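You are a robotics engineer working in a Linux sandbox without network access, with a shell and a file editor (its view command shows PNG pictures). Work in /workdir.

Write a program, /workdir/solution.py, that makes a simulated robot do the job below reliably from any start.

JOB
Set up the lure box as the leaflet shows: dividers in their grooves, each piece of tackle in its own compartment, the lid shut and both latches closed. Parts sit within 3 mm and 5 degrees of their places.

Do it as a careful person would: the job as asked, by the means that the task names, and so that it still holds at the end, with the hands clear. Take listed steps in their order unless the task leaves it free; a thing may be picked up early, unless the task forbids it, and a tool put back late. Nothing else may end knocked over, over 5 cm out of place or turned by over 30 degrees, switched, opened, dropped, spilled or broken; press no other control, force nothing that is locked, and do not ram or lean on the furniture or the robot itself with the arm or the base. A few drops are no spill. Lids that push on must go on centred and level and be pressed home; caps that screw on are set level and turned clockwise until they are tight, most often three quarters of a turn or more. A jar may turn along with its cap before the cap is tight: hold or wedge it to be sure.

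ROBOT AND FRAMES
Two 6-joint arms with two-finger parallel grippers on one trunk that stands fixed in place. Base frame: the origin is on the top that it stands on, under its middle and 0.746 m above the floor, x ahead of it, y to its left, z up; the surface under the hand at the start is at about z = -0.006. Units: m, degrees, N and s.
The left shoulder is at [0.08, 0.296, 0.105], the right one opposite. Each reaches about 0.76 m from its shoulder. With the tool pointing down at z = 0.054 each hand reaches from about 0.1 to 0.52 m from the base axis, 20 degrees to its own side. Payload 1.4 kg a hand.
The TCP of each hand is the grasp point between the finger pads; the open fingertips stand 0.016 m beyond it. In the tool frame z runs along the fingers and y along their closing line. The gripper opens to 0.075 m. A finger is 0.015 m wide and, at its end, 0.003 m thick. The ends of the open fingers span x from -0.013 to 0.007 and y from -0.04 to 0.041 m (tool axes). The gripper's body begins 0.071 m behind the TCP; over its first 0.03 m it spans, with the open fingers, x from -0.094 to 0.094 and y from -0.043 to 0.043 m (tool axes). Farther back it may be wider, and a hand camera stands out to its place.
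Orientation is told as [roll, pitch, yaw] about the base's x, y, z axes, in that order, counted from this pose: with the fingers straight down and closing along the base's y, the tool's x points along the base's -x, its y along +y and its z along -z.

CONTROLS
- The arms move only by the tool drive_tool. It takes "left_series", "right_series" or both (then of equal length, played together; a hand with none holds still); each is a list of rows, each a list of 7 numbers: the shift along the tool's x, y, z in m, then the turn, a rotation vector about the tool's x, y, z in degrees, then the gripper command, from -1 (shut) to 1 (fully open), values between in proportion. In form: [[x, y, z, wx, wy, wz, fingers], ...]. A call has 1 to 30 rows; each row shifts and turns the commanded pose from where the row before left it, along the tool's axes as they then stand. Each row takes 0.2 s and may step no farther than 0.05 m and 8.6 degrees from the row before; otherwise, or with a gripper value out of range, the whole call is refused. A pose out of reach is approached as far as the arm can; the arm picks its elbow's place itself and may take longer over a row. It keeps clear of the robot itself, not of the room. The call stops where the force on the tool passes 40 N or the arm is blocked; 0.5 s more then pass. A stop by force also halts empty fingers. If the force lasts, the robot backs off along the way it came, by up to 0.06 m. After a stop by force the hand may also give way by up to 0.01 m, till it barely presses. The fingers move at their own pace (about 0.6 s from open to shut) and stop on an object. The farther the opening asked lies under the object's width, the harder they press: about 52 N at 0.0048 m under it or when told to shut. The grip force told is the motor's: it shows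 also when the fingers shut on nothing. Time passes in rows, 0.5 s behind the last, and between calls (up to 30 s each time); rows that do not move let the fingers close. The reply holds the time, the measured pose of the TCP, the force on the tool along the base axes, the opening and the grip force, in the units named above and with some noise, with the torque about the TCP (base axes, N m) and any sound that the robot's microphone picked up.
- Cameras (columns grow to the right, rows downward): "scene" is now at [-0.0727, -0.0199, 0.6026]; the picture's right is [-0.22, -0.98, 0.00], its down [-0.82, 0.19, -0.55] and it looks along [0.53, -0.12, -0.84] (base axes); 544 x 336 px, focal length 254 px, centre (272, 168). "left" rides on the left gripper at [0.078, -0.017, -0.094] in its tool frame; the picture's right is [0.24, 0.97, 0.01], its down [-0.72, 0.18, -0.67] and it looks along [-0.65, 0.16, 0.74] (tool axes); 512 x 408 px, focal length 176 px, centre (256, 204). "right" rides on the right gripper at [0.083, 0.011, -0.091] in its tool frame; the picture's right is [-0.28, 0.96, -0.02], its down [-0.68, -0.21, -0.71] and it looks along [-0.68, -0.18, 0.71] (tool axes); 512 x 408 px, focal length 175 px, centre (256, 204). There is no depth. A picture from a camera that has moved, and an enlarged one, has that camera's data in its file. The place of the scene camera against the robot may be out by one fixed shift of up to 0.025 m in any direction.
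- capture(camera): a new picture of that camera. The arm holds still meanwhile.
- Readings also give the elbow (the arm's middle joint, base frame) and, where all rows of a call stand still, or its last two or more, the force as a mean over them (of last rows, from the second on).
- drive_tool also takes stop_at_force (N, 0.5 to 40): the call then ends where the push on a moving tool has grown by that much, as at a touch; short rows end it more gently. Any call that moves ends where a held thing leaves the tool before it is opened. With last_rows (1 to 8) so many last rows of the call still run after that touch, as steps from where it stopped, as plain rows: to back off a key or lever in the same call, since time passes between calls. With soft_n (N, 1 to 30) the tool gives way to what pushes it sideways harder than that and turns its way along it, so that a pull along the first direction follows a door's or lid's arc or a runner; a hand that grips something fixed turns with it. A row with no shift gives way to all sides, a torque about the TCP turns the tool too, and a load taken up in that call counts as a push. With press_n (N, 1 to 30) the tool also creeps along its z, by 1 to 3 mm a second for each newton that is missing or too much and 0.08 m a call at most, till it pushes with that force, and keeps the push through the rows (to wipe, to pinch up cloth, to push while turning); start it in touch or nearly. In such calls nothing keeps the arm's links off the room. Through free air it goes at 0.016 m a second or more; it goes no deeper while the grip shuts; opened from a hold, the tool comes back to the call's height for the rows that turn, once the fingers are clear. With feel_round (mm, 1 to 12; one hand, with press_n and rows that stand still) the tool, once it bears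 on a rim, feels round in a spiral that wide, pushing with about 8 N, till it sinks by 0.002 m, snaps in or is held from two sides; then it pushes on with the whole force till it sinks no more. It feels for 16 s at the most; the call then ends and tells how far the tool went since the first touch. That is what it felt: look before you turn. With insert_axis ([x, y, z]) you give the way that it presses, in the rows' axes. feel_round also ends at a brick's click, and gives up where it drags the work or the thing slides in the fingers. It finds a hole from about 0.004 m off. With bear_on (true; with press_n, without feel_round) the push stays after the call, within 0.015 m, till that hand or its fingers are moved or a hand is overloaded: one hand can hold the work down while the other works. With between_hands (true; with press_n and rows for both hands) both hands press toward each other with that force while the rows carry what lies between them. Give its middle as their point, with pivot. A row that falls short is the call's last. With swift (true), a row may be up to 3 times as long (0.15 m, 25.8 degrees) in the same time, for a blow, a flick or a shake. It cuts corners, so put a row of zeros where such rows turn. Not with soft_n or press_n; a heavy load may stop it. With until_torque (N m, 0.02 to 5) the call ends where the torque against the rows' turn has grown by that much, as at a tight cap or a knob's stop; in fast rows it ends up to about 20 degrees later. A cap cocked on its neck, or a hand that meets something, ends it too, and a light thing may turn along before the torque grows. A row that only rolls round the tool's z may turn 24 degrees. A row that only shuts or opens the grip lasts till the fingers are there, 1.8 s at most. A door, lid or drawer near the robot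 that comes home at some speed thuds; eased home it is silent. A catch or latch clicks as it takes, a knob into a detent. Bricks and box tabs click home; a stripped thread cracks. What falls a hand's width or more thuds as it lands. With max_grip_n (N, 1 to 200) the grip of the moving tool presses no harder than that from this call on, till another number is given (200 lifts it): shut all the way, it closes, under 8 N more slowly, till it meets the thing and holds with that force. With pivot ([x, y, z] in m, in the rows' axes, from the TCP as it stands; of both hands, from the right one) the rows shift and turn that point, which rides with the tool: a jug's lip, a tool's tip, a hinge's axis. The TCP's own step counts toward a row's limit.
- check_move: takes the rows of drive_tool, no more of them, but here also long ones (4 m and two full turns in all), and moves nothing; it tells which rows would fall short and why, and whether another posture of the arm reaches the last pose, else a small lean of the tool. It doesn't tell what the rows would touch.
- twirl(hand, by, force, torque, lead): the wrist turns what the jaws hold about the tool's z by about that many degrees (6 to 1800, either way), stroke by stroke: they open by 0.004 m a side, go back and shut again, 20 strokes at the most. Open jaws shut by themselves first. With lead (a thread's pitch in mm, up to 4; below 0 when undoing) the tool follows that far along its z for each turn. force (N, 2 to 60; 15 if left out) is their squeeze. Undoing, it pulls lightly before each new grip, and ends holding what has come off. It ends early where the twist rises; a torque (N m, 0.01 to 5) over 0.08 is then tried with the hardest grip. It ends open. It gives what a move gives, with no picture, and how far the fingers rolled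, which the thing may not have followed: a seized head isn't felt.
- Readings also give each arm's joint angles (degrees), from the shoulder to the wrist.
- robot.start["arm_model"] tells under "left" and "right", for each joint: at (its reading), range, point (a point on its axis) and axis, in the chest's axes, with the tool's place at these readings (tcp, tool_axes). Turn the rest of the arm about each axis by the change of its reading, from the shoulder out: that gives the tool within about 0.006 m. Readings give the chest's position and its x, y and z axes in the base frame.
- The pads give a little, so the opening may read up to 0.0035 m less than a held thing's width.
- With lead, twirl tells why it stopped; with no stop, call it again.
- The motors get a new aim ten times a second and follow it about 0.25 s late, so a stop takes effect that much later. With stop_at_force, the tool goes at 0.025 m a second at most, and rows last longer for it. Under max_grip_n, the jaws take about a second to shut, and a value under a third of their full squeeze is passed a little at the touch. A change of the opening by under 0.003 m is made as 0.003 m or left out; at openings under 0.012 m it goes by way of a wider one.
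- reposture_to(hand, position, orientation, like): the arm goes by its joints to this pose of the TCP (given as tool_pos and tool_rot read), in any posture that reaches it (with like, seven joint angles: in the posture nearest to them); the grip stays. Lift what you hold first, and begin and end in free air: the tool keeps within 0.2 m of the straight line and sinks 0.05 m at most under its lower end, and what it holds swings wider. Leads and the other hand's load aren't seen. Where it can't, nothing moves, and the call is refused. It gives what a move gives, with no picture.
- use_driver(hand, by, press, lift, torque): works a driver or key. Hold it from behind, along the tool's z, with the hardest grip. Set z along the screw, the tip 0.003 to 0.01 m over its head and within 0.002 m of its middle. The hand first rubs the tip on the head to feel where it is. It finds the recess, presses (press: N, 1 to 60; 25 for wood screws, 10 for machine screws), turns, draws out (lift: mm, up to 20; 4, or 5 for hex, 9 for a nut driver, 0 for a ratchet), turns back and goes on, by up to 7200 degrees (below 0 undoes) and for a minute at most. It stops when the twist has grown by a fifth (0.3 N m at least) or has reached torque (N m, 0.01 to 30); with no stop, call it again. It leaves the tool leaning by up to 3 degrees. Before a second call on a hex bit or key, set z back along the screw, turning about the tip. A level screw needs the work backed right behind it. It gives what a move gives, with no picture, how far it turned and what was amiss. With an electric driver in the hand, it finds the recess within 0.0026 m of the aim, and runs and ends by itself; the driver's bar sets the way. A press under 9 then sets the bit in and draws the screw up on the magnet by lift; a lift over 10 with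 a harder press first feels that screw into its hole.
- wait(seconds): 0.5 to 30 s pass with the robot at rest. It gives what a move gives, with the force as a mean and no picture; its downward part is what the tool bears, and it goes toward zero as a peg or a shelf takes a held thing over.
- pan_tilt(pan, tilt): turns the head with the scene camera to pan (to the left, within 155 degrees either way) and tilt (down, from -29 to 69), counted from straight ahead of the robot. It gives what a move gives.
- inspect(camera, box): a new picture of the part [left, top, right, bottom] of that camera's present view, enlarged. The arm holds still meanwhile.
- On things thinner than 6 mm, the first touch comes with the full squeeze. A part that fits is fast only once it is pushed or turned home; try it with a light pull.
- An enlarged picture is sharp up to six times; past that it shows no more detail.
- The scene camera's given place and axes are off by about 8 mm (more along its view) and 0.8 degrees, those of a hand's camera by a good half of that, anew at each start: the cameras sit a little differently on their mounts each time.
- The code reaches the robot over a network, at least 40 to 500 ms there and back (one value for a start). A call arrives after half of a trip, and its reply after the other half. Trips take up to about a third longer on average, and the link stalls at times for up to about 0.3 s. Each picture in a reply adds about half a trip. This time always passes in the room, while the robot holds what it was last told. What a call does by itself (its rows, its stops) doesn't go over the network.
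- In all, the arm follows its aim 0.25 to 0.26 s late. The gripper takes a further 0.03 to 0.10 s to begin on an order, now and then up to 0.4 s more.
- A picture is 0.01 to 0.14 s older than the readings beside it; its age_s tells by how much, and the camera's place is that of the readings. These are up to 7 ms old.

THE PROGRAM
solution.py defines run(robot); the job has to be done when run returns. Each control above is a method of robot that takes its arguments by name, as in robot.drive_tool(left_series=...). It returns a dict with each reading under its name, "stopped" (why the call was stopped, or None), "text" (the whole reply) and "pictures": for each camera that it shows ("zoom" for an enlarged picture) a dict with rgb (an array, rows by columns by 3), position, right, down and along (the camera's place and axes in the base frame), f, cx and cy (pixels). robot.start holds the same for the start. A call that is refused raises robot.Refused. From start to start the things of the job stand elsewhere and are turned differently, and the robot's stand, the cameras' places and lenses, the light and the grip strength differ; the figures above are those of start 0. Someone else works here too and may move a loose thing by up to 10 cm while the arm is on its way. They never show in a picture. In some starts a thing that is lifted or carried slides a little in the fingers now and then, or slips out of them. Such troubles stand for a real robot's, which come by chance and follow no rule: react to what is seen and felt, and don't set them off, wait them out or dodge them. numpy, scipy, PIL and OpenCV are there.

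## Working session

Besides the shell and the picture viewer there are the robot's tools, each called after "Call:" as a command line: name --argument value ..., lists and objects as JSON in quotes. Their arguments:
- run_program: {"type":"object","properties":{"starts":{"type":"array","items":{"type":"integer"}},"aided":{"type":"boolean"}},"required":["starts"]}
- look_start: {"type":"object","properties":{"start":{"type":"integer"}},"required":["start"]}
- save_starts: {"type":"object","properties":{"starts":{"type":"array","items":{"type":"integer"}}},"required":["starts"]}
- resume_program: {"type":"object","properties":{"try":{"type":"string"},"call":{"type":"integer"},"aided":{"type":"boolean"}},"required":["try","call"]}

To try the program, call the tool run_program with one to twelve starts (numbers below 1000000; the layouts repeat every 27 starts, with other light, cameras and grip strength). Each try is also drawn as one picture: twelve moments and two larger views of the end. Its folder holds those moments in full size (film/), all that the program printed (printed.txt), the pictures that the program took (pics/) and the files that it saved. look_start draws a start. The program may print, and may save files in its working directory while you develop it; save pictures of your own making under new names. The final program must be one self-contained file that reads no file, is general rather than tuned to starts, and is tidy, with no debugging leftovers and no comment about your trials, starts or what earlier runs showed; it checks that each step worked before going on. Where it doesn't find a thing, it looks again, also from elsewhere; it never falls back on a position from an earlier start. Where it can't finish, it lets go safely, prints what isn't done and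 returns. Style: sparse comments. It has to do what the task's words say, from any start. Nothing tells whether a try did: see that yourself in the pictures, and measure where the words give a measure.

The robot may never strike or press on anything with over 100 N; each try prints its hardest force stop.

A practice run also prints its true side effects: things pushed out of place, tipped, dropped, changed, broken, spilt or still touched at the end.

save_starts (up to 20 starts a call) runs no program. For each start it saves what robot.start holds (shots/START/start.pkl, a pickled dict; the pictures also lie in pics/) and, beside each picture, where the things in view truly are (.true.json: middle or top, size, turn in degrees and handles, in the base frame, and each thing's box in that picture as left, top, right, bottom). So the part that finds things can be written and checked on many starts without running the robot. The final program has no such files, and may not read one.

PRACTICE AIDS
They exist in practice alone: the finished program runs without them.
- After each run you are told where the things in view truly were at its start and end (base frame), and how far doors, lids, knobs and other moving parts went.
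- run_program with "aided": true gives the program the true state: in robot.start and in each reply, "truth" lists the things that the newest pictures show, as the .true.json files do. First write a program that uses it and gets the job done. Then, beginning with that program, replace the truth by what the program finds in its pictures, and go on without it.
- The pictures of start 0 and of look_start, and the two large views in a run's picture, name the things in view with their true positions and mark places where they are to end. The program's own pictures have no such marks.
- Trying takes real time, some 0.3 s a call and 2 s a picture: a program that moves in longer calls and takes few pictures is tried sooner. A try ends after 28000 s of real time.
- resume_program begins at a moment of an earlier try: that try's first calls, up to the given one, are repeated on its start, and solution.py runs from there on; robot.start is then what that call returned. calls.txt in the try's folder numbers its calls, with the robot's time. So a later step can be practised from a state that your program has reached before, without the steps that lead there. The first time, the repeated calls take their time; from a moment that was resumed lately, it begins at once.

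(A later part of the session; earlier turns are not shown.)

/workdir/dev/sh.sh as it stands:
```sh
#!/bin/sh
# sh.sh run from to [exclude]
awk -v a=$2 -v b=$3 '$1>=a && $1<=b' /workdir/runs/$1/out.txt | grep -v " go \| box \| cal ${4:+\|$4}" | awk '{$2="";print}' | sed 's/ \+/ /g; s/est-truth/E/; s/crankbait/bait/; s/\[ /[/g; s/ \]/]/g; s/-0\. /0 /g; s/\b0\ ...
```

View /workdir/runs/060_start487/film.png

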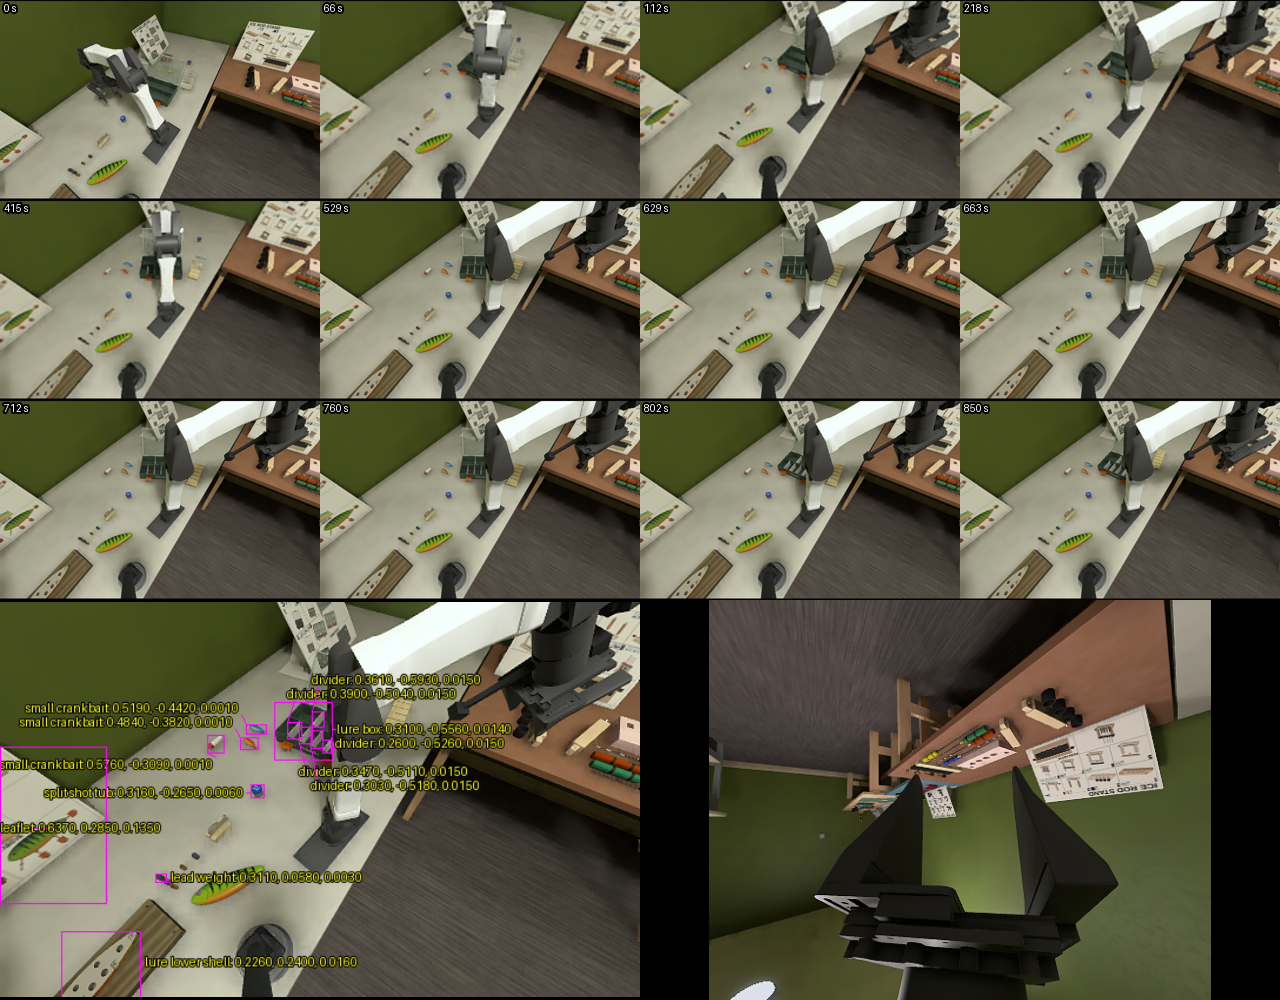

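```bash
cd /workdir; sh dev/sh.sh 060_start475 205 250 | cut -c1-130 | head -40; echo ...; sh dev/sh.sh 060_start475 683 870 | cut -c1-130 | grep -v " pinch \| go " | head -90
```

```text
205 hover [-0.075 -0.342 44.38]
206 down 0.031 [-0.573 -0.849 0.369] [0.4, -0.6, 2.6]
207 down 0.014 [0.538 -0.691 0.55] [-0.1, 1.4, 2.5]
208 down 0.003 [-0.421 -0.359 -0.081] [1.2, -1.0, 3.7]
209 home [-0.587 -0.216 1.003] [2.9, 0.6, 8.1]
210 set [-0.122 -0.62 1.899]
214 seat divider 0.778 [-0.8 0.2 2.2 -0.2 0.1 -0.2]
214 == check the dividers
222 lid 0.564 0.304
230 lid 0.566 0.362
233 seat divider 0.791 [-0.8 0.1 1.5 -0.3 0 0.5]
234 seat divider 0.706 [-0.5 -0.1 -0.1 -0.3 -0.2 0.4]
235 seat divider 0.460 [-0.5 -0.2 0.2 -0.2 0 0.3]
236 seat divider 0.794 [-0.1 0 0.3 -0.2 0 0.3]
237 seat divider 0.686 [-1.4 -0.2 -0.3 -0.3 -0.1 0.7]
238 seat divider 0.598 [-0.6 -0.1 0.6 -0.1 0 0.4]
238 == stow the red bobber
238 plan red bobber 11.523 10.914 5.279
241 keeled 0.201 0.278 -48.006
241 found blue bait [0.286 0.184 -0.004] 32.487 0.964 0.278
241 keeled 0.201 0.278 -48.007
241 found blue bait [0.287 0.183 -0.004] 32.182 0.964 0.278
241 keeled 0.189 0.236 -48.007
241 found blue bait [0.269 0.168 -0.004] 52.501 0.833 0.236
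241 refresh blue bait True 0.945 0.031
242 sight 0.694
242 take red bobber 8.561 right (-22, 0, 0, 120) 7.905 moved [-0.6 2. -0.7 0 0 0.]
246 sight 0.636
246 take red bobber 8.561 right (-22, 0, 0, 120) 7.923 moved [0.1 -0.1 0 0 0 0.]
250 gripped 0.001 29.800 [0.9, 2.1, 4.0]
...
683 HEARD thud
685 lid 0.381 0.443
685 == close the left latch
685 stroke latch_stroke 16.260 right (-0.075, 25, -180, 0)
697 stroke latch_stroke 16.260 right (-0.075, 25, -180, 0)
711 lid 0.462 0.813
721 lid 0.464 0.814
731 lid 0.461 0.810
731 stroke latch_stroke 16.260 right (-0.075, 25, -180, 0)
741 lid 0.465 0.817
753 lid 0.461 0.812
765 lid 0.459 0.812
765 stroke latch_stroke 16.260 right (-0.075, 25, -180, 0)
777 lid 0.460 0.813
789 lid 0.462 0.813
799 lid 0.462 0.813
799 stroke latch_stroke 16.260 right (-0.075, 25, -180, 0)
814 latch -0.075 9 0.503
814 stroke pinch_stroke 9.253 right (-0.075, 21, 180, 0)
819 press 18 [0 6. 2. -1.6 0.1 -0.3] [-2.4, -1.3, 19.3]
824 HEARD click
835 lid 0.460 0.796
836 latch -0.075 1 0.545
836 == close the right latch
836 stroke latch_stroke 14.409 right (0.075, 25, 0, 10)
845 latch 0.075 10 0.486
845 stroke pinch_stroke 17.689 right (0.075, 21, 0, 10)
850 press 18 [1.9 -7. 1.2 1.5 0.3 0.4] [-0.3, -1.3, 21.1]
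856 HEARD click
861 latch 0.075 0 0.443
861 == move the hands clear
```

```bash
cd /workdir/dev; cat p0_core.py p2_see.py p3_lines.py
```

```text
"""Stocks the lure box as its leaflet shows, then shuts the lid and both latches."""
import copy
import itertools
import re
from collections import namedtuple

import cv2
import numpy as np
from scipy import ndimage
from scipy.spatial import ConvexHull
from scipy.spatial.transform import Rotation

rad, deg, norm = np.radians, np.degrees, np.linalg.norm
UP = np.array([0.0, 0.0, 1.0])
DOWN = np.diag([-1.0, 1.0, -1.0])


# ---------------------------------------------------------------- geometry

def rot(v):
    return cv2.Rodrigues(np.asarray(v, float))[0]


def rotvec(R):
    return Rotation.from_matrix(R).as_rotvec()


def rx(a):
    return rot([rad(a), 0, 0])


def ry(a):
    return rot([0, rad(a), 0])


def rz(a):
    return rot([0, 0, rad(a)])


def unit(v):
    v = np.asarray(v, float)
    return v / (norm(v, axis=-1, keepdims=True) + 1e-12)


def wrap(a, period=360.0):
    return (a + period / 2) % period - period / 2


def pose(p=(0, 0, 0), R=None):
    T = np.eye(4)
    T[:3, 3] = p
    if R is not None:
        T[:3, :3] = R
    return T


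def inv(T):
    return pose(-T[:3, :3].T @ T[:3, 3], T[:3, :3].T)


def apply(T, p):
    return np.asarray(p, float) @ T[:3, :3].T + T[:3, 3]


def shifted(T, d):
    return pose(T[:3, 3] + d, T[:3, :3])


def nudged(T, x):
    """T shifted by x[:3] and turned about its own origin by x[3:], both in the outer axes."""
    return pose(T[:3, 3] + x[:3], rot(x[3:6]) @ T[:3, :3])


def gap(A, B):
    """The nudge that takes A to B."""
    return np.r_[B[:3, 3] - A[:3, 3], rotvec(B[:3, :3] @ A[:3, :3].T)]


def between(A, B, n):
    return [nudged(A, gap(A, B) * s) for s in np.linspace(0, 1, n)]


def apart(A, B):
    """The distance between two poses, with a turn counted as its way at 5 cm from the axis."""
    return norm(gap(A, B) * [1, 1, 1, 0.05, 0.05, 0.05])


def yaw_of(T):
    return deg(np.arctan2(T[1, 0], T[0, 0]))


# ---------------------------------------------------------------- kinematics

ARM_BASE = {'left': np.array([0.06, 0.3, 0.105]), 'right': np.array([0.06, -0.3, 0.105])}
SHOULDER, UPPER, FORE, FORE_BEND, WRIST = 0.02, 0.26403, 0.25225, 13.75, 0.074
FLANGE = np.array([0.044, 0.0, 0.1663])
Q_LOW = np.array([-148.0, -88, 2, -88, -88, -118])
Q_HIGH = np.array([148.0, 118, 175, 88, 88, 118])


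def chain(side, q):
    """The tool's pose, and a point on each joint's axis with that axis."""
    Z = rz(q[0])
    out, across = Z[:, 0], Z[:, 1]

    def link(a):
        return np.sin(rad(a)) * out + np.cos(rad(a)) * UP

    shoulder = ARM_BASE[side] + SHOULDER * out
    elbow = shoulder + UPPER * link(q[1])
    wrist = elbow + FORE * link(q[1] + q[2] - FORE_BEND)
    knuckle = wrist + WRIST * link(q[1] + q[2] + q[3])
    R4 = Z @ ry(q[1] + q[2] + q[3])
    R = R4 @ rx(q[4]) @ rz(q[5])
    points = np.array([ARM_BASE[side], shoulder, elbow, wrist, knuckle, knuckle])
    axes = np.array([UP, across, across, across, R4[:, 0], R[:, 2]])
    return pose(knuckle + R @ FLANGE, R), points, axes


def fk(side, q):
    return chain(side, q)[0]


def ik(side, T):
    """Joint angles for a tool pose, or None where the arm is too short."""
    R = T[:3, :3]
    k = T[:3, 3] - R @ FLANGE - ARM_BASE[side]
    q0 = deg(np.arctan2(k[1], k[0]))
    L = rz(-q0) @ R
    pitch = deg(np.arctan2(L[0, 2], L[2, 2])) % 360
    M = ry(-pitch) @ L
    r = np.hypot(k[0], k[1]) - SHOULDER - WRIST * np.sin(rad(pitch))
    h = k[2] - WRIST * np.cos(rad(pitch))
    c = (r * r + h * h - UPPER ** 2 - FORE ** 2) / (2 * UPPER * FORE)
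    if abs(c) > 1:
        return None
    bend = np.arccos(c)
    q1 = deg(np.arctan2(r, h) - np.arctan2(FORE * np.sin(bend), UPPER + FORE * c))
    q2 = deg(bend) + FORE_BEND
    return np.array([q0, q1, q2, pitch - q1 - q2, deg(np.arctan2(-M[1, 2], M[2, 2])),
                     deg(np.arctan2(-M[0, 1], M[0, 0]))])


def read_pose(reply, side):
    a = reply[side + '_tool_rot']
    return pose(reply[side + '_tool_pos'], rz(a[2]) @ ry(a[1]) @ rx(a[0]) @ DOWN)


def jacobian(side, q):
    """The tool's nudge for a degree of each joint."""
    T, points, axes = chain(side, q)
    return rad(np.vstack([np.cross(axes, T[:3, 3] - points).T, axes.T]))


def joints_near(side, q, T, doubt):
    """Joint angles within about doubt of q that fit the tool's reading T."""
    weight = 1 / np.array([0.0001] * 3 + [0.001] * 3)
    J = jacobian(side, q) * weight[:, None]
    return q + np.linalg.solve(J.T @ J + np.eye(6) / doubt ** 2, J.T @ (weight * gap(fk(side, q), T)))


def read_joints(reply, side):
    q = np.array(reply[side + '_joint angles'])[[0, 1, 3, 4, 5, 6]] - [0, 0, 0, 0, 90, 0]
    if side == 'left':
        q *= [-1, 1, 1, 1, -1, -1]
    return joints_near(side, q, read_pose(reply, side), 0.04)


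def weight_torques(side, q):
    T, points, axes = chain(side, q)
    middles = np.vstack([(points[1:4] + points[2:5]) / 2, points[4], apply(T, [-0.04, 0, -0.1])])
    weights = 9.81 * np.array([1.2, 1.0, 0.45, 0.4, 0.8]) * (np.arange(1, 6) >= np.arange(6)[:, None])
    lever = weights @ middles - weights.sum(1)[:, None] * points
    return lever[:, 0] * axes[:, 1] - lever[:, 1] * axes[:, 0]


# ---------------------------------------------------------------- pictures

def camera_pose(pic):
    U, _, V = np.linalg.svd(np.array([pic['right'], pic['down'], pic['along']]).T)
    return pose(pic['position'], U @ V)


def sample(image, uv):
    uv = np.asarray(uv, np.float32)
    flat = uv.reshape(-1, 2)
    n = len(flat)
    grid = np.resize(flat, (n // 1024 + 1, 1024, 2)) if n > 1024 else np.resize(flat, (1, n + 1, 2))
    out = cv2.remap(image, grid, None, cv2.INTER_LINEAR, borderMode=cv2.BORDER_REPLICATE)
    return out.reshape(-1, *image.shape[2:])[:n].reshape(uv.shape[:-1] + image.shape[2:])


class View:
    """A picture, the best guess of its camera's pose, and a mask of what hides the scene.

    The veil is a clear solid that makes the colours behind it paler.
    """

    def __init__(self, pic, T):
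        self.rgb = np.asarray(pic['rgb'], np.float32)
        self.f, self.c, self.T = pic['f'], np.array([pic['cx'], pic['cy']]) - 0.5, T
        self.size = np.array(self.rgb.shape[1::-1])
        self.hidden, self.layers, self.white, self.veil = np.zeros(self.rgb.shape[:2], np.uint8), {}, None, None

    def pixels(self, C):
        return self.c + self.f * C[..., :2] / np.maximum(C[..., 2:], 1e-3)

    def project(self, P):
        return self.pixels(apply(inv(self.T), P))

    def rays(self, uv):
        xy = (np.asarray(uv, float) - self.c) / self.f
        return unit(np.concatenate([xy, np.ones_like(xy[..., :1])], -1)) @ self.T[:3, :3].T

    def on_level(self, uv, z):
        d = self.rays(uv)
        return self.T[:3, 3] + d * (z - self.T[2, 3]) / np.minimum(d[..., 2:], -1e-3)

    def inside(self, uv, margin=0):
        return ((uv >= margin) & (uv <= self.size - 1 - margin)).all(-1)

    def shows(self, uv, margin=0):
        return self.inside(uv, margin) & (sample(self.hidden, uv) == 0)

    def paint(self, mask, points, grow=0.0):
        """Fills the outline of a convex solid given by points or balls."""
        points = np.asarray(points, float)
        C = apply(inv(self.T), points[:, :3])
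        radius = grow + (points[:, 3] if points.shape[1] > 3 else np.zeros(len(C)))
        if radius.any():
            C = (C[:, None] + radius[:, None, None] * STAR).reshape(-1, 3)
        front = C[:, 2] > 0.01
        if not front.any():
            return mask
        if not front.all():
            a, b = C[front][::max(1, front.sum() // 24), None], C[~front][None, ::max(1, (~front).sum() // 24)]
            cut = a + (b - a) * (a[..., 2:] - 0.01) / (a[..., 2:] - b[..., 2:])
            C = np.vstack([C[front], cut.reshape(-1, 3)])
        hull = cv2.convexHull(np.clip(self.pixels(C), -2e6, 2e6).astype(np.float32))
        return cv2.fillConvexPoly(mask, np.round(hull).astype(np.int32), 255)

    def hide(self, points, grow=0.0):
        self.paint(self.hidden, points, grow)

    def cropped(self, balls):
        """The part of the view around these balls."""
        left, top, w, h = cv2.boundingRect(self.paint(np.zeros_like(self.hidden), balls))
        part, view = np.s_[top:top + h + 8, left:left + w + 8], copy.copy(self)
        view.rgb, view.hidden = self.rgb[part].copy(), self.hidden[part].copy()
        view.c, view.size, view.layers = self.c - [left, top], np.array(view.hidden.shape[::-1]), {}
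        return view

    def without(self, solids):
        view = copy.copy(self)
        view.hidden = self.hidden.copy()
        for solid in solids:
            view.hide(corners(solid))
        return view


STAR = unit([[i, j, k] for i in (-1, 0, 1) for j in (-1, 0, 1) for k in (-1, 0, 1) if i or j or k])


def behind(P, eye, blocks):
    """Which points have one of the blocks between them and the eye."""
    hit = np.zeros(len(P), bool)
    for T, half, _ in blocks:
        I = inv(T)
        e = apply(I, eye)
        d = apply(I, P) - e + 1e-12
        a, b = (-half - e) / d, (half - e) / d
        near, far = np.minimum(a, b).max(1), np.maximum(a, b).min(1)
        hit |= (near < far) & (near < 1) & (far > 0)
    return hit


# ---------------------------------------------------------------- straight edges

class Band:
    """Parallel straight edges that are searched for together.

    Each edge is (start, end, side, polarity): side points to where the picture is lighter,
    and polarity is how much an edge of the opposite sense still counts.
    """

    def __init__(self, *edges, blocks=(), noise=0.00015):
        self.edges, self.blocks, self.noise = edges, blocks, noise

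    def candidates(self, view, M, reach):
        """The band's two visible ends, their picture normal, and the best (score, end offsets in pixels)."""
        a, b = self.edges[0][:2]
        t = np.linspace(0, 1, int(np.clip(norm(np.subtract(b, a)) / 0.001, 20, 110)))[:, None]
        P = [np.array(e[0]) + t * np.subtract(e[1], e[0]) for e in self.edges]
        C = [apply(M, p) for p in P]
        seen = (C[0][:, 2] > 0.02) & ~behind(P[0], inv(M)[:3, 3], self.blocks)
        for c in C:
            seen &= view.shows(view.pixels(c), 3)
        if seen.sum() < 8:
            return None
        uv, depth = view.pixels(C[0][seen]), C[0][seen, 2]
        length = norm(uv[-1] - uv[0])
        if length < 12:
            return None
        along = (uv[-1] - uv[0]) / length
        normal, s = np.array([along[1], -along[0]]), (uv - uv[0]) @ along / length
        scale = view.f / np.median(depth)
        far = max(1.5, reach * scale)
        step = min(0.5, far / 10)
        n, pad = int(far / step), int(2 / step)
        offsets = np.arange(-n - pad, n + pad + 1) * step
        score = 0
        for c, (_, _, side, polarity) in zip(C, self.edges):
            here = view.pixels(c[seen])
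            sense = np.sign((view.pixels(c[seen][0] + 1e-4 * M[:3, :3] @ side) - here[0]) @ normal)
            line = here[:, None] + offsets[:, None] * normal
            rise = sample(layer(view, 'logs'), line + 0.7 * normal) - sample(layer(view, 'logs'), line - 0.7 * normal)
            rise = ndimage.uniform_filter1d(rise, 5, axis=0, mode='nearest') * sense
            light = rise.mean(2)
            g = np.hypot(np.where(light > 0, light, polarity * light), polarity * 2 * rise.std(2))
            top = ndimage.maximum_filter1d(g, 2 * pad + 1, axis=1) + 1e-6
            score = score + (g / top) ** 2 * top / (top + 0.06) * view.shows(line)
        ends = np.arange(-n, n + 1, 1 + n // 40)
        grid = np.stack(np.meshgrid(ends, ends, indexing='ij'), -1).astype(np.float32)
        votes = sum(cv2.remap(row[None].astype(np.float32), grid @ np.float32([1 - k, k]) + np.float32(n + pad),
                              grid[..., 0] * 0, cv2.INTER_LINEAR) for row, k in zip(score, s))
        peaks = np.argwhere(votes == ndimage.maximum_filter(votes, 5))
        peaks = peaks[np.argsort(-votes[tuple(peaks.T)])[:4]]
        worth = 2.5 * np.sqrt(length * len(s) / (np.ptp(np.flatnonzero(seen)) + 1))
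        found = [(votes[tuple(p)] / len(s), ends[p] * step) for p in peaks]
        noise = np.hypot(0.2, self.noise * view.f / depth[[0, -1]])
        return P[0][seen][[0, -1]], normal, noise, worth, found


def fit_bands(sights, sigma, reach, x=None):
    """Fits parameters with the prior sigma (or a covariance) so that bands lie on their edges.

    A sight is (view, place, bands): place(x) is the model's pose in the camera, bands(eye) its edges.
    Returns x, its covariance and the mean strength of the edges (0 to 1).
    """
    prior = np.diag(np.square(sigma)) if np.ndim(sigma) == 1 else sigma
    x, cov, quality = np.zeros(len(prior)) if x is None else x, prior, 0.0
    for far in (reach, max(0.001, reach / 4), 0.0007):
        beam, most = [(0.0, 0.0, -x, prior)], 1e-6
        for view, place, bands in sights:
            M, nearby = place(x), [place(x + d) for d in np.eye(len(x)) * 1e-6]
            for band in bands(inv(M)[:3, 3]):
                result = band.candidates(view, M, far)
                if result is None:
                    continue
                ends, normal, noise, worth, found = result
                J = np.array([(view.pixels(apply(N, ends)) - view.pixels(apply(M, ends))) @ normal for N in nearby]).T / 1e-6
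                most += worth * len(band.edges)
                grown = [(cost - 0.2 * worth * len(band.edges), got, dx, C) for cost, got, dx, C in beam]
                for cost, got, dx, C in beam:
                    S = np.linalg.inv(J @ C @ J.T + np.diag(noise ** 2))
                    K = C @ J.T @ S
                    for score, offset in found:
                        miss = offset - J @ dx
                        grown.append((cost + miss @ S @ miss / 2 - worth * score, got + worth * score,
                                      dx + K @ miss, C - K @ J @ C))
                beam = sorted(grown, key=lambda h: h[0])[:24]
        x, cov, quality = x + beam[0][2], beam[0][3], beam[0][1] / most
    return x, cov, quality


def block_edge(lo, hi, axis, sb, sc, eye, bevel, trim=0.003):
    """One rounded edge of a block as the eye sees it: start, end, outward direction, and which faces show."""
    b, c = (axis + 1) % 3, (axis + 2) % 3
    start, out = np.array(lo, float), np.zeros(3)
    start[b], start[c] = (hi if sb > 0 else lo)[b] - sb * bevel, (hi if sc > 0 else lo)[c] - sc * bevel
    faces = (eye[b] - start[b]) * sb > 0, (eye[c] - start[c]) * sc > 0
    out[[b, c]] = (eye[c] - start[c], start[b] - eye[b]) if faces[0] != faces[1] else (sb, sc)
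    out = unit(out) * np.sign(out[b] * sb + out[c] * sc)
    start += bevel * out
    end = start.copy()
    start[axis], end[axis] = lo[axis] + trim, hi[axis] - trim
    return start, end, out, faces


def top_edge(lo, hi, axis, side, eye, bevel, trim=0.003):
    """A block's top edge along x or y: start, end, outward direction, and whether the side face shows."""
    start, end, out, faces = block_edge(lo, hi, axis, *((side, 1) if axis == 0 else (1, side)), eye, bevel, trim)
    return start, end, (side * np.eye(3)[1 - axis] if faces[axis] else out), faces[axis]


BOX = np.array([0.135, 0.085, 0.045])
WALL, FLOOR, PITCH, ROW = 0.003, 0.004, 0.044, 0.04175
SIDES = ((0, -1), (1, -1), (1, 1), (0, 1))


def box_bands(eye):
    lo, hi = BOX * [-1, -1, 0], BOX
    bands = []
    for axis, side in SIDES:
        a, b = lo.copy(), hi.copy()
        (a if side > 0 else b)[1 - axis] = side * (BOX[1 - axis] - WALL)
        *outer, out, faced = top_edge(a, b, axis, side, eye, 0.0008)
        *inner, into, _ = top_edge(a, b, axis, -side, eye, 0.0008)
        bands.append(Band((*inner, -into, 0.3), (*outer, -out if faced else out, 0.4)))
    middle = [top_edge(lo * [1, 0, 1] - [0, WALL / 2, 0], hi * [1, 0, 1] + [0, WALL / 2, 0], 0, s, eye, 0.0008, 0.005)
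              for s in (-1, 1)]
    bands.insert(1, Band(*[(a, b, -out, 0.3) for a, b, out, _ in middle]))
    return bands + foot_bands(eye)


def foot_bands(eye, blocks=()):
    edges = [block_edge(BOX * [-1, -1, 0], BOX, axis, *((side, -1) if axis == 0 else (-1, side)), eye, 0.0005)
             for axis, side in SIDES if eye[1 - axis] * side > BOX[1 - axis] + 0.1 * eye[2]]
    return [Band((a, b, out, 0.2), blocks=blocks, noise=0.0005) for a, b, out, _ in edges]


LID, LID_TOP, LID_STRIP, LID_OPEN = 0.172, 0.0485, 0.005, 130.0
LATCHES, LATCH_OPEN = (-0.075, 0.075), 70.0


def shut_box_bands(eye):
    """The pale strip round the shut lid, and the box's foot."""
    lo, hi = BOX * [-1, -1, 1], np.array([*BOX[:2], LID_TOP])
    bands, fittings = [], [block(pose([x, 0, 0]), [-0.022, -0.115, 0.015], [0.022, -0.0855, 0.04]) for x in LATCHES]
    fittings.append(block(pose(), [-0.03, -0.097, 0.044], [0.03, -0.0855, 0.048]))
    for axis, side in SIDES:
        a, b = lo.copy(), hi.copy()
        (a if side > 0 else b)[1 - axis] = side * (BOX[1 - axis] - LID_STRIP)
        *outer, out, faced = top_edge(a, b, axis, side, eye, 0.0003)
        *inner, into, _ = top_edge(a, b, axis, -side, eye, 0.0003)
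        bands.append(Band((*inner, -into, 0.1), (*outer, -out, 0.5), noise=0.0004))
    return bands + foot_bands(eye, fittings)
```

```bash
cd /workdir/dev; cat p4_rig.py; awk '($1>=683 || ($1>=214 && $1<=233) || $3=="cal")' ../runs/060_start475/out.txt | grep -E " box | cal |go right" | cut -c1-110 | head -60
```

```text
# ---------------------------------------------------------------- the robot: calibration, arms, cameras

class Trouble(Exception):
    """A step that did not work."""


BARRED = 'it would meet the robot'
RAISED = [-15, 70, 70, 0, 0]


class Calibration:
    """What is known of the box's pose and of the errors of the joints and cameras, refined picture by picture."""

    BOX, SCENE, ARM = slice(0, 4), slice(4, 13), {'left': slice(13, 33), 'right': slice(33, 53)}
    JITTER = np.array([0.08] * 6 + [0.0003] * 3 + [0.0015] * 3)

    def __init__(self, start):
        arm = [1.5] * 3 + [2.8] * 3 + [0.04, 0.06, 0.3] + [0.006] * 3 + [0.007] * 3 + [0.02] * 3 + [0.003, 0.006]
        self.cov = np.diag(np.square([0, 0, 0.007, 0] + [0.014] * 3 + [0.006] * 3 + [0.012] * 3 + arm + arm))
        self.x, self.rough_box = np.zeros(len(self.cov)), pose([0, 0, -0.006])
        self.mount = {side: inv(fk(side, read_joints(start, side))) @ camera_pose(start['pictures'][side])
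                      for side in ARM_BASE}
        # Amid the work the errors nearly cancel at the fingertips.
        for side, turn in (('left', -20), ('right', 20)):
            q = np.array([turn, 10.0, 95, 75, 0, 0])
            tips = np.array([self.tool(side, q, x)[:3, 3] for x in np.eye(len(self.x) + 1, len(self.x)) * 1e-6])
            J = (tips[:-1] - tips[-1]).T / 1e-6
            self.cov -= self.cov @ J.T @ np.linalg.inv(J @ self.cov @ J.T + np.eye(3) * 0.004 ** 2) @ J @ self.cov

    def box(self, x=None):
        b = (self.x if x is None else x)[self.BOX]
        return nudged(self.rough_box, [b[0], b[1], b[2], 0, 0, b[3]])

    def joint_errors(self, side, torques, x=None):
        a = (self.x if x is None else x)[self.ARM[side]]
        return a[:6] + np.r_[0, a[6:9], 0, 0] * torques + np.array([0, 0, 0, 0.18, 0.1, 0]) * np.tanh(torques / 0.1)

    def stand(self, side, x=None):
        """How the arm truly stands against its nominal place."""
        a = (self.x if x is None else x)[self.ARM[side]]
        return nudged(pose(ARM_BASE[side]), [*a[15:19], a[19] - 0.015, 0]) @ pose(-ARM_BASE[side])

    def tool(self, side, q, x=None):
        return self.stand(side, x) @ fk(side, q + self.joint_errors(side, weight_torques(side, q), x))

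    def hand_camera(self, side, x=None):
        return nudged(self.mount[side], (self.x if x is None else x)[self.ARM[side]][9:15])

    def camera(self, view, x=None, jitter=np.zeros(12)):
        x = self.x if x is None else x
        if view.camera == 'scene':
            s = x[self.SCENE]
            return nudged(shifted(view.told, s[:3]) @ nudged(pose(), s[3:]), jitter[6:])
        return nudged(self.tool(view.camera, view.q + jitter[:6], x) @ self.hand_camera(view.camera, x), jitter[6:])

    def reset_box(self, T):
        """Starts afresh from a rough pose; the table's height is kept."""
        free = [0, 1, 3]
        self.rough_box = pose([*T[:2, 3], self.rough_box[2, 3]], T[:3, :3])
        self.x[free], self.cov[free], self.cov[:, free] = 0, 0, 0
        self.loosen_box(0.05, 12)

    def move_box(self, T):
        self.x[[0, 1, 3]] += gap(self.box(), T)[[0, 1, 5]]

    def loosen_box(self, shift, turn):
        self.cov[self.BOX, self.BOX] += np.diag(np.square([shift, shift, 0, rad(turn)]))

    def learn(self, view, place, bands, reach, least):
        """Takes in one picture of a known shape; place(x, jitter) is its pose in the camera."""
        n = len(self.x)
        prior = np.diag(np.r_[np.zeros(n), self.JITTER ** 2])
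        prior[:n, :n] = self.cov
        step, cov, quality = fit_bands([(view, lambda y: place(self.x + y[:n], y[n:]), bands)], prior, reach)
        surprise = step @ np.linalg.solve(prior + np.eye(len(prior)) * 1e-14, step)
        quality -= 0.012 * max(0, surprise - 12)
        if quality > least:
            self.x, self.cov = self.x + step[:n], cov[:n, :n]
            view.T = self.camera(view, jitter=step[n:])
        return quality

    def learn_box(self, view, bands, reach, least=0.4):
        return self.learn(view, lambda x, jitter: inv(self.camera(view, x, jitter)) @ self.box(x), bands, reach, least)

    def learn_next(self, view, bands, count):
        """Takes in a hand's view of the box after count others. Returns its quality, or 0 where it does not fit them."""
        for reach in ((0.025, 0.05), (0.015, 0.035), (0.012, 0.025), (0.008, 0.02))[min(count, 3)]:
            quality = self.learn_box(view, bands, reach)
            if quality > 0.4:
                return quality
        return 0.0


class Space:
    """Where one arm is free to be, with its fingers opened to width and a load (balls in the tool's frame).

    Fingers and load may come nearer to the table, at the height floor, by dip.
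    """

    frame, travel = Solids(FRAME), np.array([0.01, 0.01, 0.008, 0.005, 0.004, 0.0025])

    def __init__(self, arm, blocks, floor, width, load=None, dip=0.0):
        self.side, self.stand, self.errors, self.shunned, self.solids = arm.side, arm.stand, arm.errors, arm.shunned, Solids(blocks)
        parts = hand_parts(arm.side, width)
        tips = np.vstack(parts[:2] + ([] if load is None else [load]))
        self.hand = np.vstack([tips] + parts[2:4] + [p + [0, 0, 0, 0.002] for p in parts[4:]])
        self.floor = floor - dip * (np.arange(len(self.hand) + 3) < len(tips))

    def gaps(self, q):
        """The least distances to the room and to the robot itself."""
        T, (wrist, forearm, upper) = link_parts(self.side, q, self.stand)
        hand = np.vstack([moved(T, self.hand), wrist + [0, 0, 0, 0.005]])
        room = min((hand[:, 2] - hand[:, 3] - self.floor).min(), self.solids.clearance(hand))
        if room < -0.003:
            return room, 0.0
        own = min(1.5 * guard_gap(self.side, q - self.errors) + 0.002, self.frame.clearance(hand))
        for far in [norm((q - shunned) * self.travel) for shunned in self.shunned]:
            own = min(own - 0.003 * (far < 0.04), 0.4 * far - 0.004)
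        return min(room, self.solids.clearance(np.vstack([forearm, upper[1:]])) - 0.005), own

    def clearance(self, q):
        room, own = self.gaps(q)
        return min(room, own - 0.004)

    def passes(self, a, b, need):
        """Whether the straight way between two joint settings keeps need(q) clear."""
        length, s = np.abs(b - a) @ self.travel + 1e-9, 0.0
        while s < length:
            q = a + (b - a) * s / length
            room = self.clearance(q)
            if room < need(q):
                return False
            s += max(0.008, room)
        return True

    def route(self, a, b, margin, trail=()):
        """Joint waypoints from a to b, or None. The way may be tighter near its ends and back along the trail that led to a."""
        if self.gaps(b)[1] < -0.003:
            return None
        ends = [(q, fk(self.side, q), self.clearance(q) - 0.002) for q in (a, b)]

        def need(q):
            p = fk(self.side, q)[:3, 3]
            return min(margin, *(room + 0.15 * norm(p - T[:3, 3]) for _, T, room in ends))

        if self.passes(a, b, need):
            return [a, b]
        rng = np.random.default_rng(1)
        trees = [[(a, None)], [(b, None)]]
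        for q in reversed(trail):
            if self.passes(q, trees[0][-1][0], lambda q: min(need(q), 0.005)):
                trees[0].append((q, trees[0][-1]))
        low = np.array([min(a[0], b[0]) - 25, -50, 40, 0, -50, -115])
        high = np.array([max(a[0], b[0]) + 25, 60, 130, 86, 50, 115])
        for turn in range(500):
            goal, tips = np.clip(rng.uniform(low, high), Q_LOW + 4, Q_HIGH - 4), [None, None]
            for k in (turn % 2, 1 - turn % 2):
                node = min(trees[k], key=lambda n: np.abs(n[0] - goal) @ [2, 2, 2, 1, 1, 0.5])
                while node[0] is not goal:
                    d = goal - node[0]
                    q = goal if np.abs(d).max() <= 15 else node[0] + d * 15 / np.abs(d).max()
                    if not self.passes(q, node[0], need):
                        break
                    node = (q, node)
                    trees[k].append(node)
                tips[k], goal = node, node[0]
            if tips[0][0] is tips[1][0]:
                halves = [[], []]
                for half, node in zip(halves, tips):
                    while node:
                        half.append(node[0])
                        node = node[1]
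                return self.shortened(halves[0][::-1] + halves[1][1:], need, rng)
        return None

    def shortened(self, way, need, rng):
        for _ in range(25):
            i, j = np.sort(rng.integers(len(way), size=2))
            if j > i + 1 and self.passes(way[i], way[j], need):
                way[i:j + 1] = np.linspace(way[i], way[j], j - i + 1)
        return way


class Arm:
    """One arm. Poses and joint angles are true ones; the errors of the readings and the friction are made up for."""

    PLAY = np.array([0.18, 0.05, 0.0, 0.03, 0.08, 0.05])
    STIFFNESS = rad([80, 80, 80, 10, 10, 10])
    adrift, trail = False, []  #D

    def __init__(self, rig, side):
        self.rig, self.side = rig, side
        self.command = read_pose(rig.reply, side)
        self.read = read_joints(rig.reply, side)
        self.aim, self.links, self.sense = self.read.copy(), self.read.copy(), np.zeros(6)
        self.opening, self.calibrated, self.adrift, self.refused, self.shunned, self.trail = OPEN, False, False, None, [], []
        self.parked = np.array([-125.0, 0, 65, 75, 0, 0] if side == 'right' else [self.read[0], *RAISED])
        self.update(self.read)

    def update(self, read):
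        self.read, self.width = read, self.rig.reply[self.side + '_gripper_width']
        self.links = np.clip(self.links, read - self.PLAY, read + self.PLAY)

    @property
    def q(self):
        return self.links + self.rig.known.joint_errors(self.side, weight_torques(self.side, self.links))

    @property
    def errors(self):
        return self.rig.known.joint_errors(self.side, np.array([0, 8, 5.5, 0.1, 0, 0]))

    @property
    def stand(self):
        return self.rig.known.stand(self.side)

    @property
    def T(self):
        return self.tool(self.q)

    @property
    def other(self):
        return self.rig.arms['left' if self.side == 'right' else 'right']

    def tool(self, q):
        return self.stand @ fk(self.side, q)

    def parts(self, q=None):
        T, links = link_parts(self.side, self.q if q is None else q, self.stand)
        return [moved(T, part) for part in hand_parts(self.side, self.width)] + links

    def solve(self, T, margin=1.0):
        q = ik(self.side, inv(self.stand) @ T)
        if q is None:
            return None
        read = q - self.errors
        return q if (read > Q_LOW + margin).all() and (read < Q_HIGH - margin).all() and read[2] > 21 + margin else None

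    def aim_for(self, q, sense):
        """The joint command under which the arm, coming in these senses, rests at q."""
        torques = weight_torques(self.side, q)
        friction = np.array([0.4, 0.3, 0.2, 0.6, 0.5, 0.55]) + np.array([0, 0.1, 0.12, 0.35, 0.5, 0]) * np.abs(torques)
        sag = np.array([0, 0.02, 0.02, 0.3, 0.55, 0]) * torques
        return q - self.rig.known.joint_errors(self.side, torques) + sense * (friction + self.PLAY) - sag

    def rows(self, poses):
        """Rows for these poses, rounded as the robot rounds them, and the commands before and after each."""
        rows, commands = [], [self.command]
        for T in poses:
            D = inv(commands[-1]) @ T
            shift, turn = D[:3, 3].round(4), deg(rotvec(D[:3, :3])).round(2)
            rows.append(np.r_[shift, turn, 2 * self.opening / OPEN - 1].tolist())
            commands.append(commands[-1] @ pose(shift, rot(rad(turn))))
        return {self.side + '_series': rows}, commands

    def send(self, aims, step=0.04, rest=1, **options):
        """Drives through joint commands. Returns why the call was stopped, or None."""
        last, before = self.aim, fk(self.side, self.aim) if aims else self.command
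        poses = between(self.command, before, int(apart(self.command, before) / 0.004 + 1.9))[1:]
        visited = [last] * len(poses)
        for aim in aims:
            aim = np.clip(aim, np.maximum(Q_LOW + 0.1, [-180, -180, 18, -180, -180, -180]), Q_HIGH - 0.1)
            for n in range(1, 400):
                part = [fk(self.side, q) for q in np.linspace(last, aim, n + 1)[1:]]
                moves = np.array([gap(A, B) for A, B in zip([before] + part, part)])
                if norm(moves[:, :3], axis=1).max() < step and deg(norm(moves[:, 3:], axis=1)).max() < min(8.3, step * 300):
                    break
            poses, visited = poses + part, visited + list(np.linspace(last, aim, n + 1)[1:])
            last, before = aim, part[-1]
        space = Space(self, [around(part) for part in self.other.parts()], -1.0, OPEN)
        guard = min([guard_gap(self.side, q) for q in visited], default=1)
        tight = guard < 0.025 or any(space.gaps(q)[0] < 0.044 for q in visited[::-2])
        poses, visited = poses + [before] * rest, visited + [last] * rest
        for first in range(0, len(poses), 30):
            rows, commands = self.rows(poses[first:first + 30])
            short = tight and re.search(r'fall short: rows? (\d+)', self.rig.call('check_move', **rows)['text'])
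            if short:
                log('BARRED', self.rig.robot.last_text[:200])
                self.refused = visited[first + int(short.group(1)) - 1]
                return BARRED
            reply = self.rig.call('drive_tool', **rows, **options)
            short = re.search(r'arm can: rows? (\d+).*?short by ([\d.]+) m and ([\d.]+)', reply['text'])
            self.adrift |= bool(short or reply['stopped'] or guard < 0.004)
            if reply['stopped']:
                self.command, self.aim, self.sense = read_pose(reply, self.side), self.read.copy(), np.zeros(6)
                return reply['stopped']
            if short:
                log('SHORT', short.group(0))
                A, B = commands[int(short.group(1)) - 1:][:2]
                left = (float(short.group(2)) + 0.1 * rad(float(short.group(3)))) / (norm(gap(A, B).reshape(2, 3), axis=1) @ [1, 0.1] + 1e-6)
                self.command, self.aim, self.sense = nudged(A, gap(A, B) * max(0, 1 - left)), self.read.copy(), np.zeros(6)
                self.refused = visited[first + int(short.group(1)) - 1]
                return BARRED
            self.command, self.aim = commands[-1], visited[first + len(commands) - 2]
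        return None

    def anchor(self):
        """Rows count from the robot's last command. This sets it anew, where rows may have been cut short."""
        turn = Rotation.from_matrix(self.command[:3, :3] @ DOWN.T).as_euler('xyz', degrees=True).round(1)
        self.command, self.adrift = pose(self.command[:3, 3].round(4), rz(turn[2]) @ ry(turn[1]) @ rx(turn[0]) @ DOWN), False
        self.rig.call('reposture_to', hand=self.side, position=self.command[:3, 3].tolist(), orientation=turn.tolist(),
                      like=self.rig.reply[self.side + '_joint angles'])

    def follow(self, way, step=0.04, **options):
        aims, last = [], self.q
        passed = np.vstack([last] + [np.linspace(a, b, 40) for a, b in zip([last] + way, way)])
        for q in way:
            going = np.abs(q - last) > 0.06
            self.sense = np.where(going, np.sign(q - last), self.sense)
            last = np.where(going, q, last)
            aims.append(self.aim_for(q, self.sense))
        stopped = self.send(aims, step, **options)
        if stopped == BARRED:
            self.shunned.append(passed[np.argmin(norm((passed - self.refused) * Space.travel, axis=1))])
        return stopped

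    def glide(self, *poses, step=0.01, start=None, **options):
        """Moves along straight lines through these poses, as far as they are in reach."""
        way = []
        for A, B in zip((self.T if start is None else start,) + poses, poses):
            move = gap(A, B)
            n = int(max(norm(move[:3]) / 0.008, deg(norm(move[3:])) / 3)) + 1
            way += [self.solve(nudged(A, move * k / n), -3.0) for k in range(1, n + 1)]
        return self.follow(list(itertools.takewhile(lambda q: q is not None, way)), step, **options)

    def settle(self, T, within=0.0007, tries=5):
        """Works off what the friction has left of a move. Returns the distance that remains."""
        for attempt in range(tries + 1):
            miss = gap(self.T, T)
            if attempt == tries or max(norm(miss[:3]), norm(miss[3:]) / 15) < within * (1 + attempt / tries):
                return norm(miss[:3])
            weight = np.array([1, 1, 1, 0.08, 0.08, 0.08])
            J = jacobian(self.side, self.q) * weight[:, None]
            moving = np.ones(6, bool)
            for least in (0.05, 0.1, None):
                turn = np.linalg.solve((J * moving).T @ (J * moving) + np.eye(6) * 0.0004 ** 2, (J * moving).T @ (weight * miss))
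                if least:
                    moving &= np.abs(turn) > least
            sense = np.where(moving, np.sign(turn), self.sense)
            usual = self.aim_for(self.q + turn, sense)
            aim = np.where(sense == self.sense, np.clip(self.aim + turn, usual - 0.7, usual + 0.7), usual - 0.15 * sense)
            self.sense = sense
            if self.send([aim]):
                return norm(gap(self.T, T)[:3])

    def give(self, q, point, force):
        """By how much the joints yield when a point of the tool pushes with this force."""
        return deg(jacobian(self.side, q)).T @ np.r_[force, np.cross(fk(self.side, q)[:3, :3] @ point, force)] / self.STIFFNESS

    def press(self, T, point, force):
        """Stays at T while a point of the tool pushes with this force. The soft joints are loaded so that it does not skid."""
        q = self.solve(T, -5)
        q = self.q if q is None else q
        give = self.give(q, point, force)
        self.sense = np.where(np.abs(give * self.STIFFNESS) > 1, np.sign(give), 0.0)
        aim = self.aim_for(q, self.sense)
        stopped = self.send([aim, aim + give], 0.004, rest=3)
        if stopped == BARRED:
            self.shunned.append(q)
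        return stopped

    def set_fingers(self, opening, force=None):
        self.opening = float(np.clip(opening, 0, OPEN))
        self.send([], rest=1, **({} if force is None else {'max_grip_n': force}))
        for _ in range(3):
            before = self.width
            if abs(before - self.opening) < 0.001:
                break
            self.send([], rest=2)
            if abs(self.width - before) < 0.0005:
                break

    def has(self, thing):
        return self.opening == 0 and max(0.0006, 0.7 * thing.width - 0.002) < self.width < 1.2 * thing.width + 0.002


class Rig:
    def __init__(self, robot):
        self.robot, self.reply = robot, robot.start
        self.known = Calibration(robot.start)
        self.arms = {side: Arm(self, side) for side in ('right', 'left')}
        self.lenses = dict(robot.start['pictures'])
        self.able, self.sounds = list(self.arms.values()), []

    def call(self, name, **arguments):
        reply = getattr(self.robot, name)(**arguments)
        if reply.get('heard'):
            self.sounds.append(str(reply['heard']))
        if 'right_tool_pos' in reply:
            self.reply = reply
            for arm in self.arms.values():
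                arm.update(read_joints(reply, arm.side))
        return reply

    def view(self, camera, pic, white=None):
        view = View(pic, None)
        view.camera, view.told = camera, camera_pose(pic)
        if camera != 'scene':
            arm = self.arms[camera]
            arm.update(joints_near(camera, arm.read, view.told @ inv(self.known.mount[camera]), 0.5))
            view.q = arm.links
        view.T = self.known.camera(view)
        for side, arm in self.arms.items():
            for k, part in enumerate(arm.parts()):
                if side != camera or k != 6:
                    view.hide(part, 0.002 if side == camera and k < 6 else 0.008)
        for solid in FRAME * (camera == 'scene'):
            view.hide(corners(solid))
        view.white = table_colour(view) if white is None else white
        return view

    def wide(self, camera):
        self.lenses[camera] = self.call('capture', camera=camera)['pictures'][camera]
        return self.view(camera, self.lenses[camera])

    def turn_head(self, pan, tilt):
        self.call('pan_tilt', pan=float(np.clip(pan, -150, 150)), tilt=float(np.clip(tilt, 0, 68)))
        return self.wide('scene')

    def close_up(self, whole, points, tiles=1):
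        """An enlarged picture of these points in the latest wide view, put together from up to so many tiles."""
        left, top, w, h = cv2.boundingRect(whole.paint(np.zeros_like(whole.hidden), points))
        span, middle = np.array([w, h]), np.array([left + w / 2, top + h / 2])
        grids = [np.array([i, j]) for i in (1, 2, 3) for j in (1, 2, 3) if i * j <= tiles]
        grid = min(grids, key=lambda g: max(1 / 6, ((span / g + 2) / whole.size).max()) * g.prod() ** 0.15)
        share = max(((span / grid + 2) / whole.size).max(), 1 / 6)
        if min(w, h) < 2 or share > 0.85:
            return whole
        size = np.round(whole.size * share).astype(int)
        total = np.minimum((size - 2) * grid + 2, whole.size)
        corner = np.clip(np.round(middle - total / 2), 0, whole.size - total).astype(int)
        mosaic = None
        for i, j in np.ndindex(*grid):
            at = corner + (total - size) * [i, j] // np.maximum(grid - 1, 1)
            tile = self.call('inspect', camera=whole.camera, box=np.r_[at, at + size].tolist())['pictures']['zoom']
            gain = (whole.rgb[at[1]:at[1] + size[1], at[0]:at[0] + size[0]].mean((0, 1)) + 1) / (np.mean(tile['rgb'], (0, 1)) + 1)
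            if mosaic is None:
                shape = tuple((total * tile['f'] / whole.f).astype(int))
                mosaic = dict(tile, rgb=np.zeros(shape[::-1] + (3,), np.float32))
            A = np.float32([[1, 0, mosaic['cx'] - tile['cx']], [0, 1, mosaic['cy'] - tile['cy']]])
            here = cv2.warpAffine(np.ones(tile['rgb'].shape[:2], np.float32), A, shape) > 0.01
            mosaic['rgb'][here] = cv2.warpAffine(np.float32(tile['rgb'] * gain), A, shape, borderMode=cv2.BORDER_REPLICATE)[here]
        view = self.view(whole.camera, mosaic, whole.white)
        view.T = whole.T @ inv(whole.told) @ view.told
        return view
50 67 cal [0.484 0.    0.514 0.479 0.572 0.5   0.437 0.459 0.504]
50 67 cal [0.514 0.479 0.572 0.501 0.437 0.458 0.504 0.484 0.   ]
50 67 cal [0.572 0.5   0.437 0.459 0.504 0.484 0.    0.513 0.479]
50 67 cal [0.438 0.459 0.476 0.    0.    0.    0.415 0.499 0.501]
215 339 go right [ 25.  -1.  94.  85. -28. -40.] 2 None
216 339 box right 0.399 0.400 [0. 0. 0. 0. 0. 0.]
217 345 go right [-125.    0.   65.   75.    0.    0.] 2 None
219 346 rough box 1.190
221 348 rough box 1.181
222 348 TROUBLE the box is not where it was
223 355 go right [ 25.  -0.  94.  84. -28. -40.] 2 None
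224 355 box right 0.398 0.396 [0. 0. 0. 0. 0. 0.]
225 362 go right [-125.    0.   65.   75.    0.    0.] 2 None
227 363 rough box 1.187
229 364 rough box 1.187
230 364 TROUBLE the box is not where it was
231 372 go right [ 25.  -1.  94.  84. -28. -40.] 2 None
232 372 box right 0.393 0.464 [-0.2  0.4 -0.3  0.   0.  -0.3]
586 859 cal [0.608 0.61  0.596 0.607 0.583 0.605 0.58  0.6  ]
685 1024 box left 0.498 0.443 [ 1.  -0.8  0.2  0.   0.   0.9]
688 1040 go right [ 93. -21. 141.  48.  22. -28.] 29 None
689 1040 box right 0.376 0.368 [0. 0. 0. 0. 0. 0.]
691 1051 go right [-125.    0.   65.   75.    0.    0.] 34 None
693 1052 rough box 0.331
695 1054 rough box 0.323
697 1056 rough box 0.324
697 1056 TROUBLE the lure box is not to be seen
699 1068 go right [ 93. -21. 141.  48.  22. -28.] 23 None
700 1068 box right 0.393 0.393 [0. 0. 0. 0. 0. 0.]
702 1079 go right [-125.    0.   65.   75.    0.    0.] 34 None
704 1080 rough box 0.320
706 1082 rough box 0.319
708 1084 rough box 0.616
710 1085 rough box 0.650
713 1097 go right [ 93. -20. 141.  48.  22. -27.] 23 None
714 1097 box right 0.379 0.373 [0. 0. 0. 0. 0. 0.]
716 1108 go right [-125.    0.   65.   75.    0.    0.] 34 None
718 1109 rough box 0.652
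720 1111 rough box 0.380
723 1122 go right [ 93. -20. 141.  48.  22. -27.] 23 None
724 1122 box right 0.372 0.372 [0. 0. 0. 0. 0. 0.]
726 1134 go right [-125.    0.   65.   75.    0.    0.] 34 None
728 1135 rough box 0.657
730 1136 rough box 0.634
731 1136 TROUBLE the box does not stay put
733 1149 go right [ 93. -20. 141.  48.  22. -27.] 23 None
734 1149 box right 0.389 0.377 [0. 0. 0. 0. 0. 0.]
736 1160 go right [-125.    0.   65.   75.    0.    0.] 20 None
738 1160 rough box 0.654
740 1162 rough box 0.332
743 1174 go right [ 93. -20. 141.  48.  22. -27.] 23 None
744 1174 box right 0.381 0.383 [0. 0. 0. 0. 0. 0.]
746 1185 go right [-125.    0.   65.   75.    0.    0.] 34 None
748 1186 rough box 0.327
750 1188 rough box 0.615
752 1189 rough box 0.320
755 1201 go right [ 93. -20. 141.  48.  22. -27.] 23 None
756 1201 box right 0.397 0.398 [0. 0. 0. 0. 0. 0.]
758 1212 go right [-125.    0.   65.   75.    0.    0.] 34 None
760 1213 rough box 0.322
```

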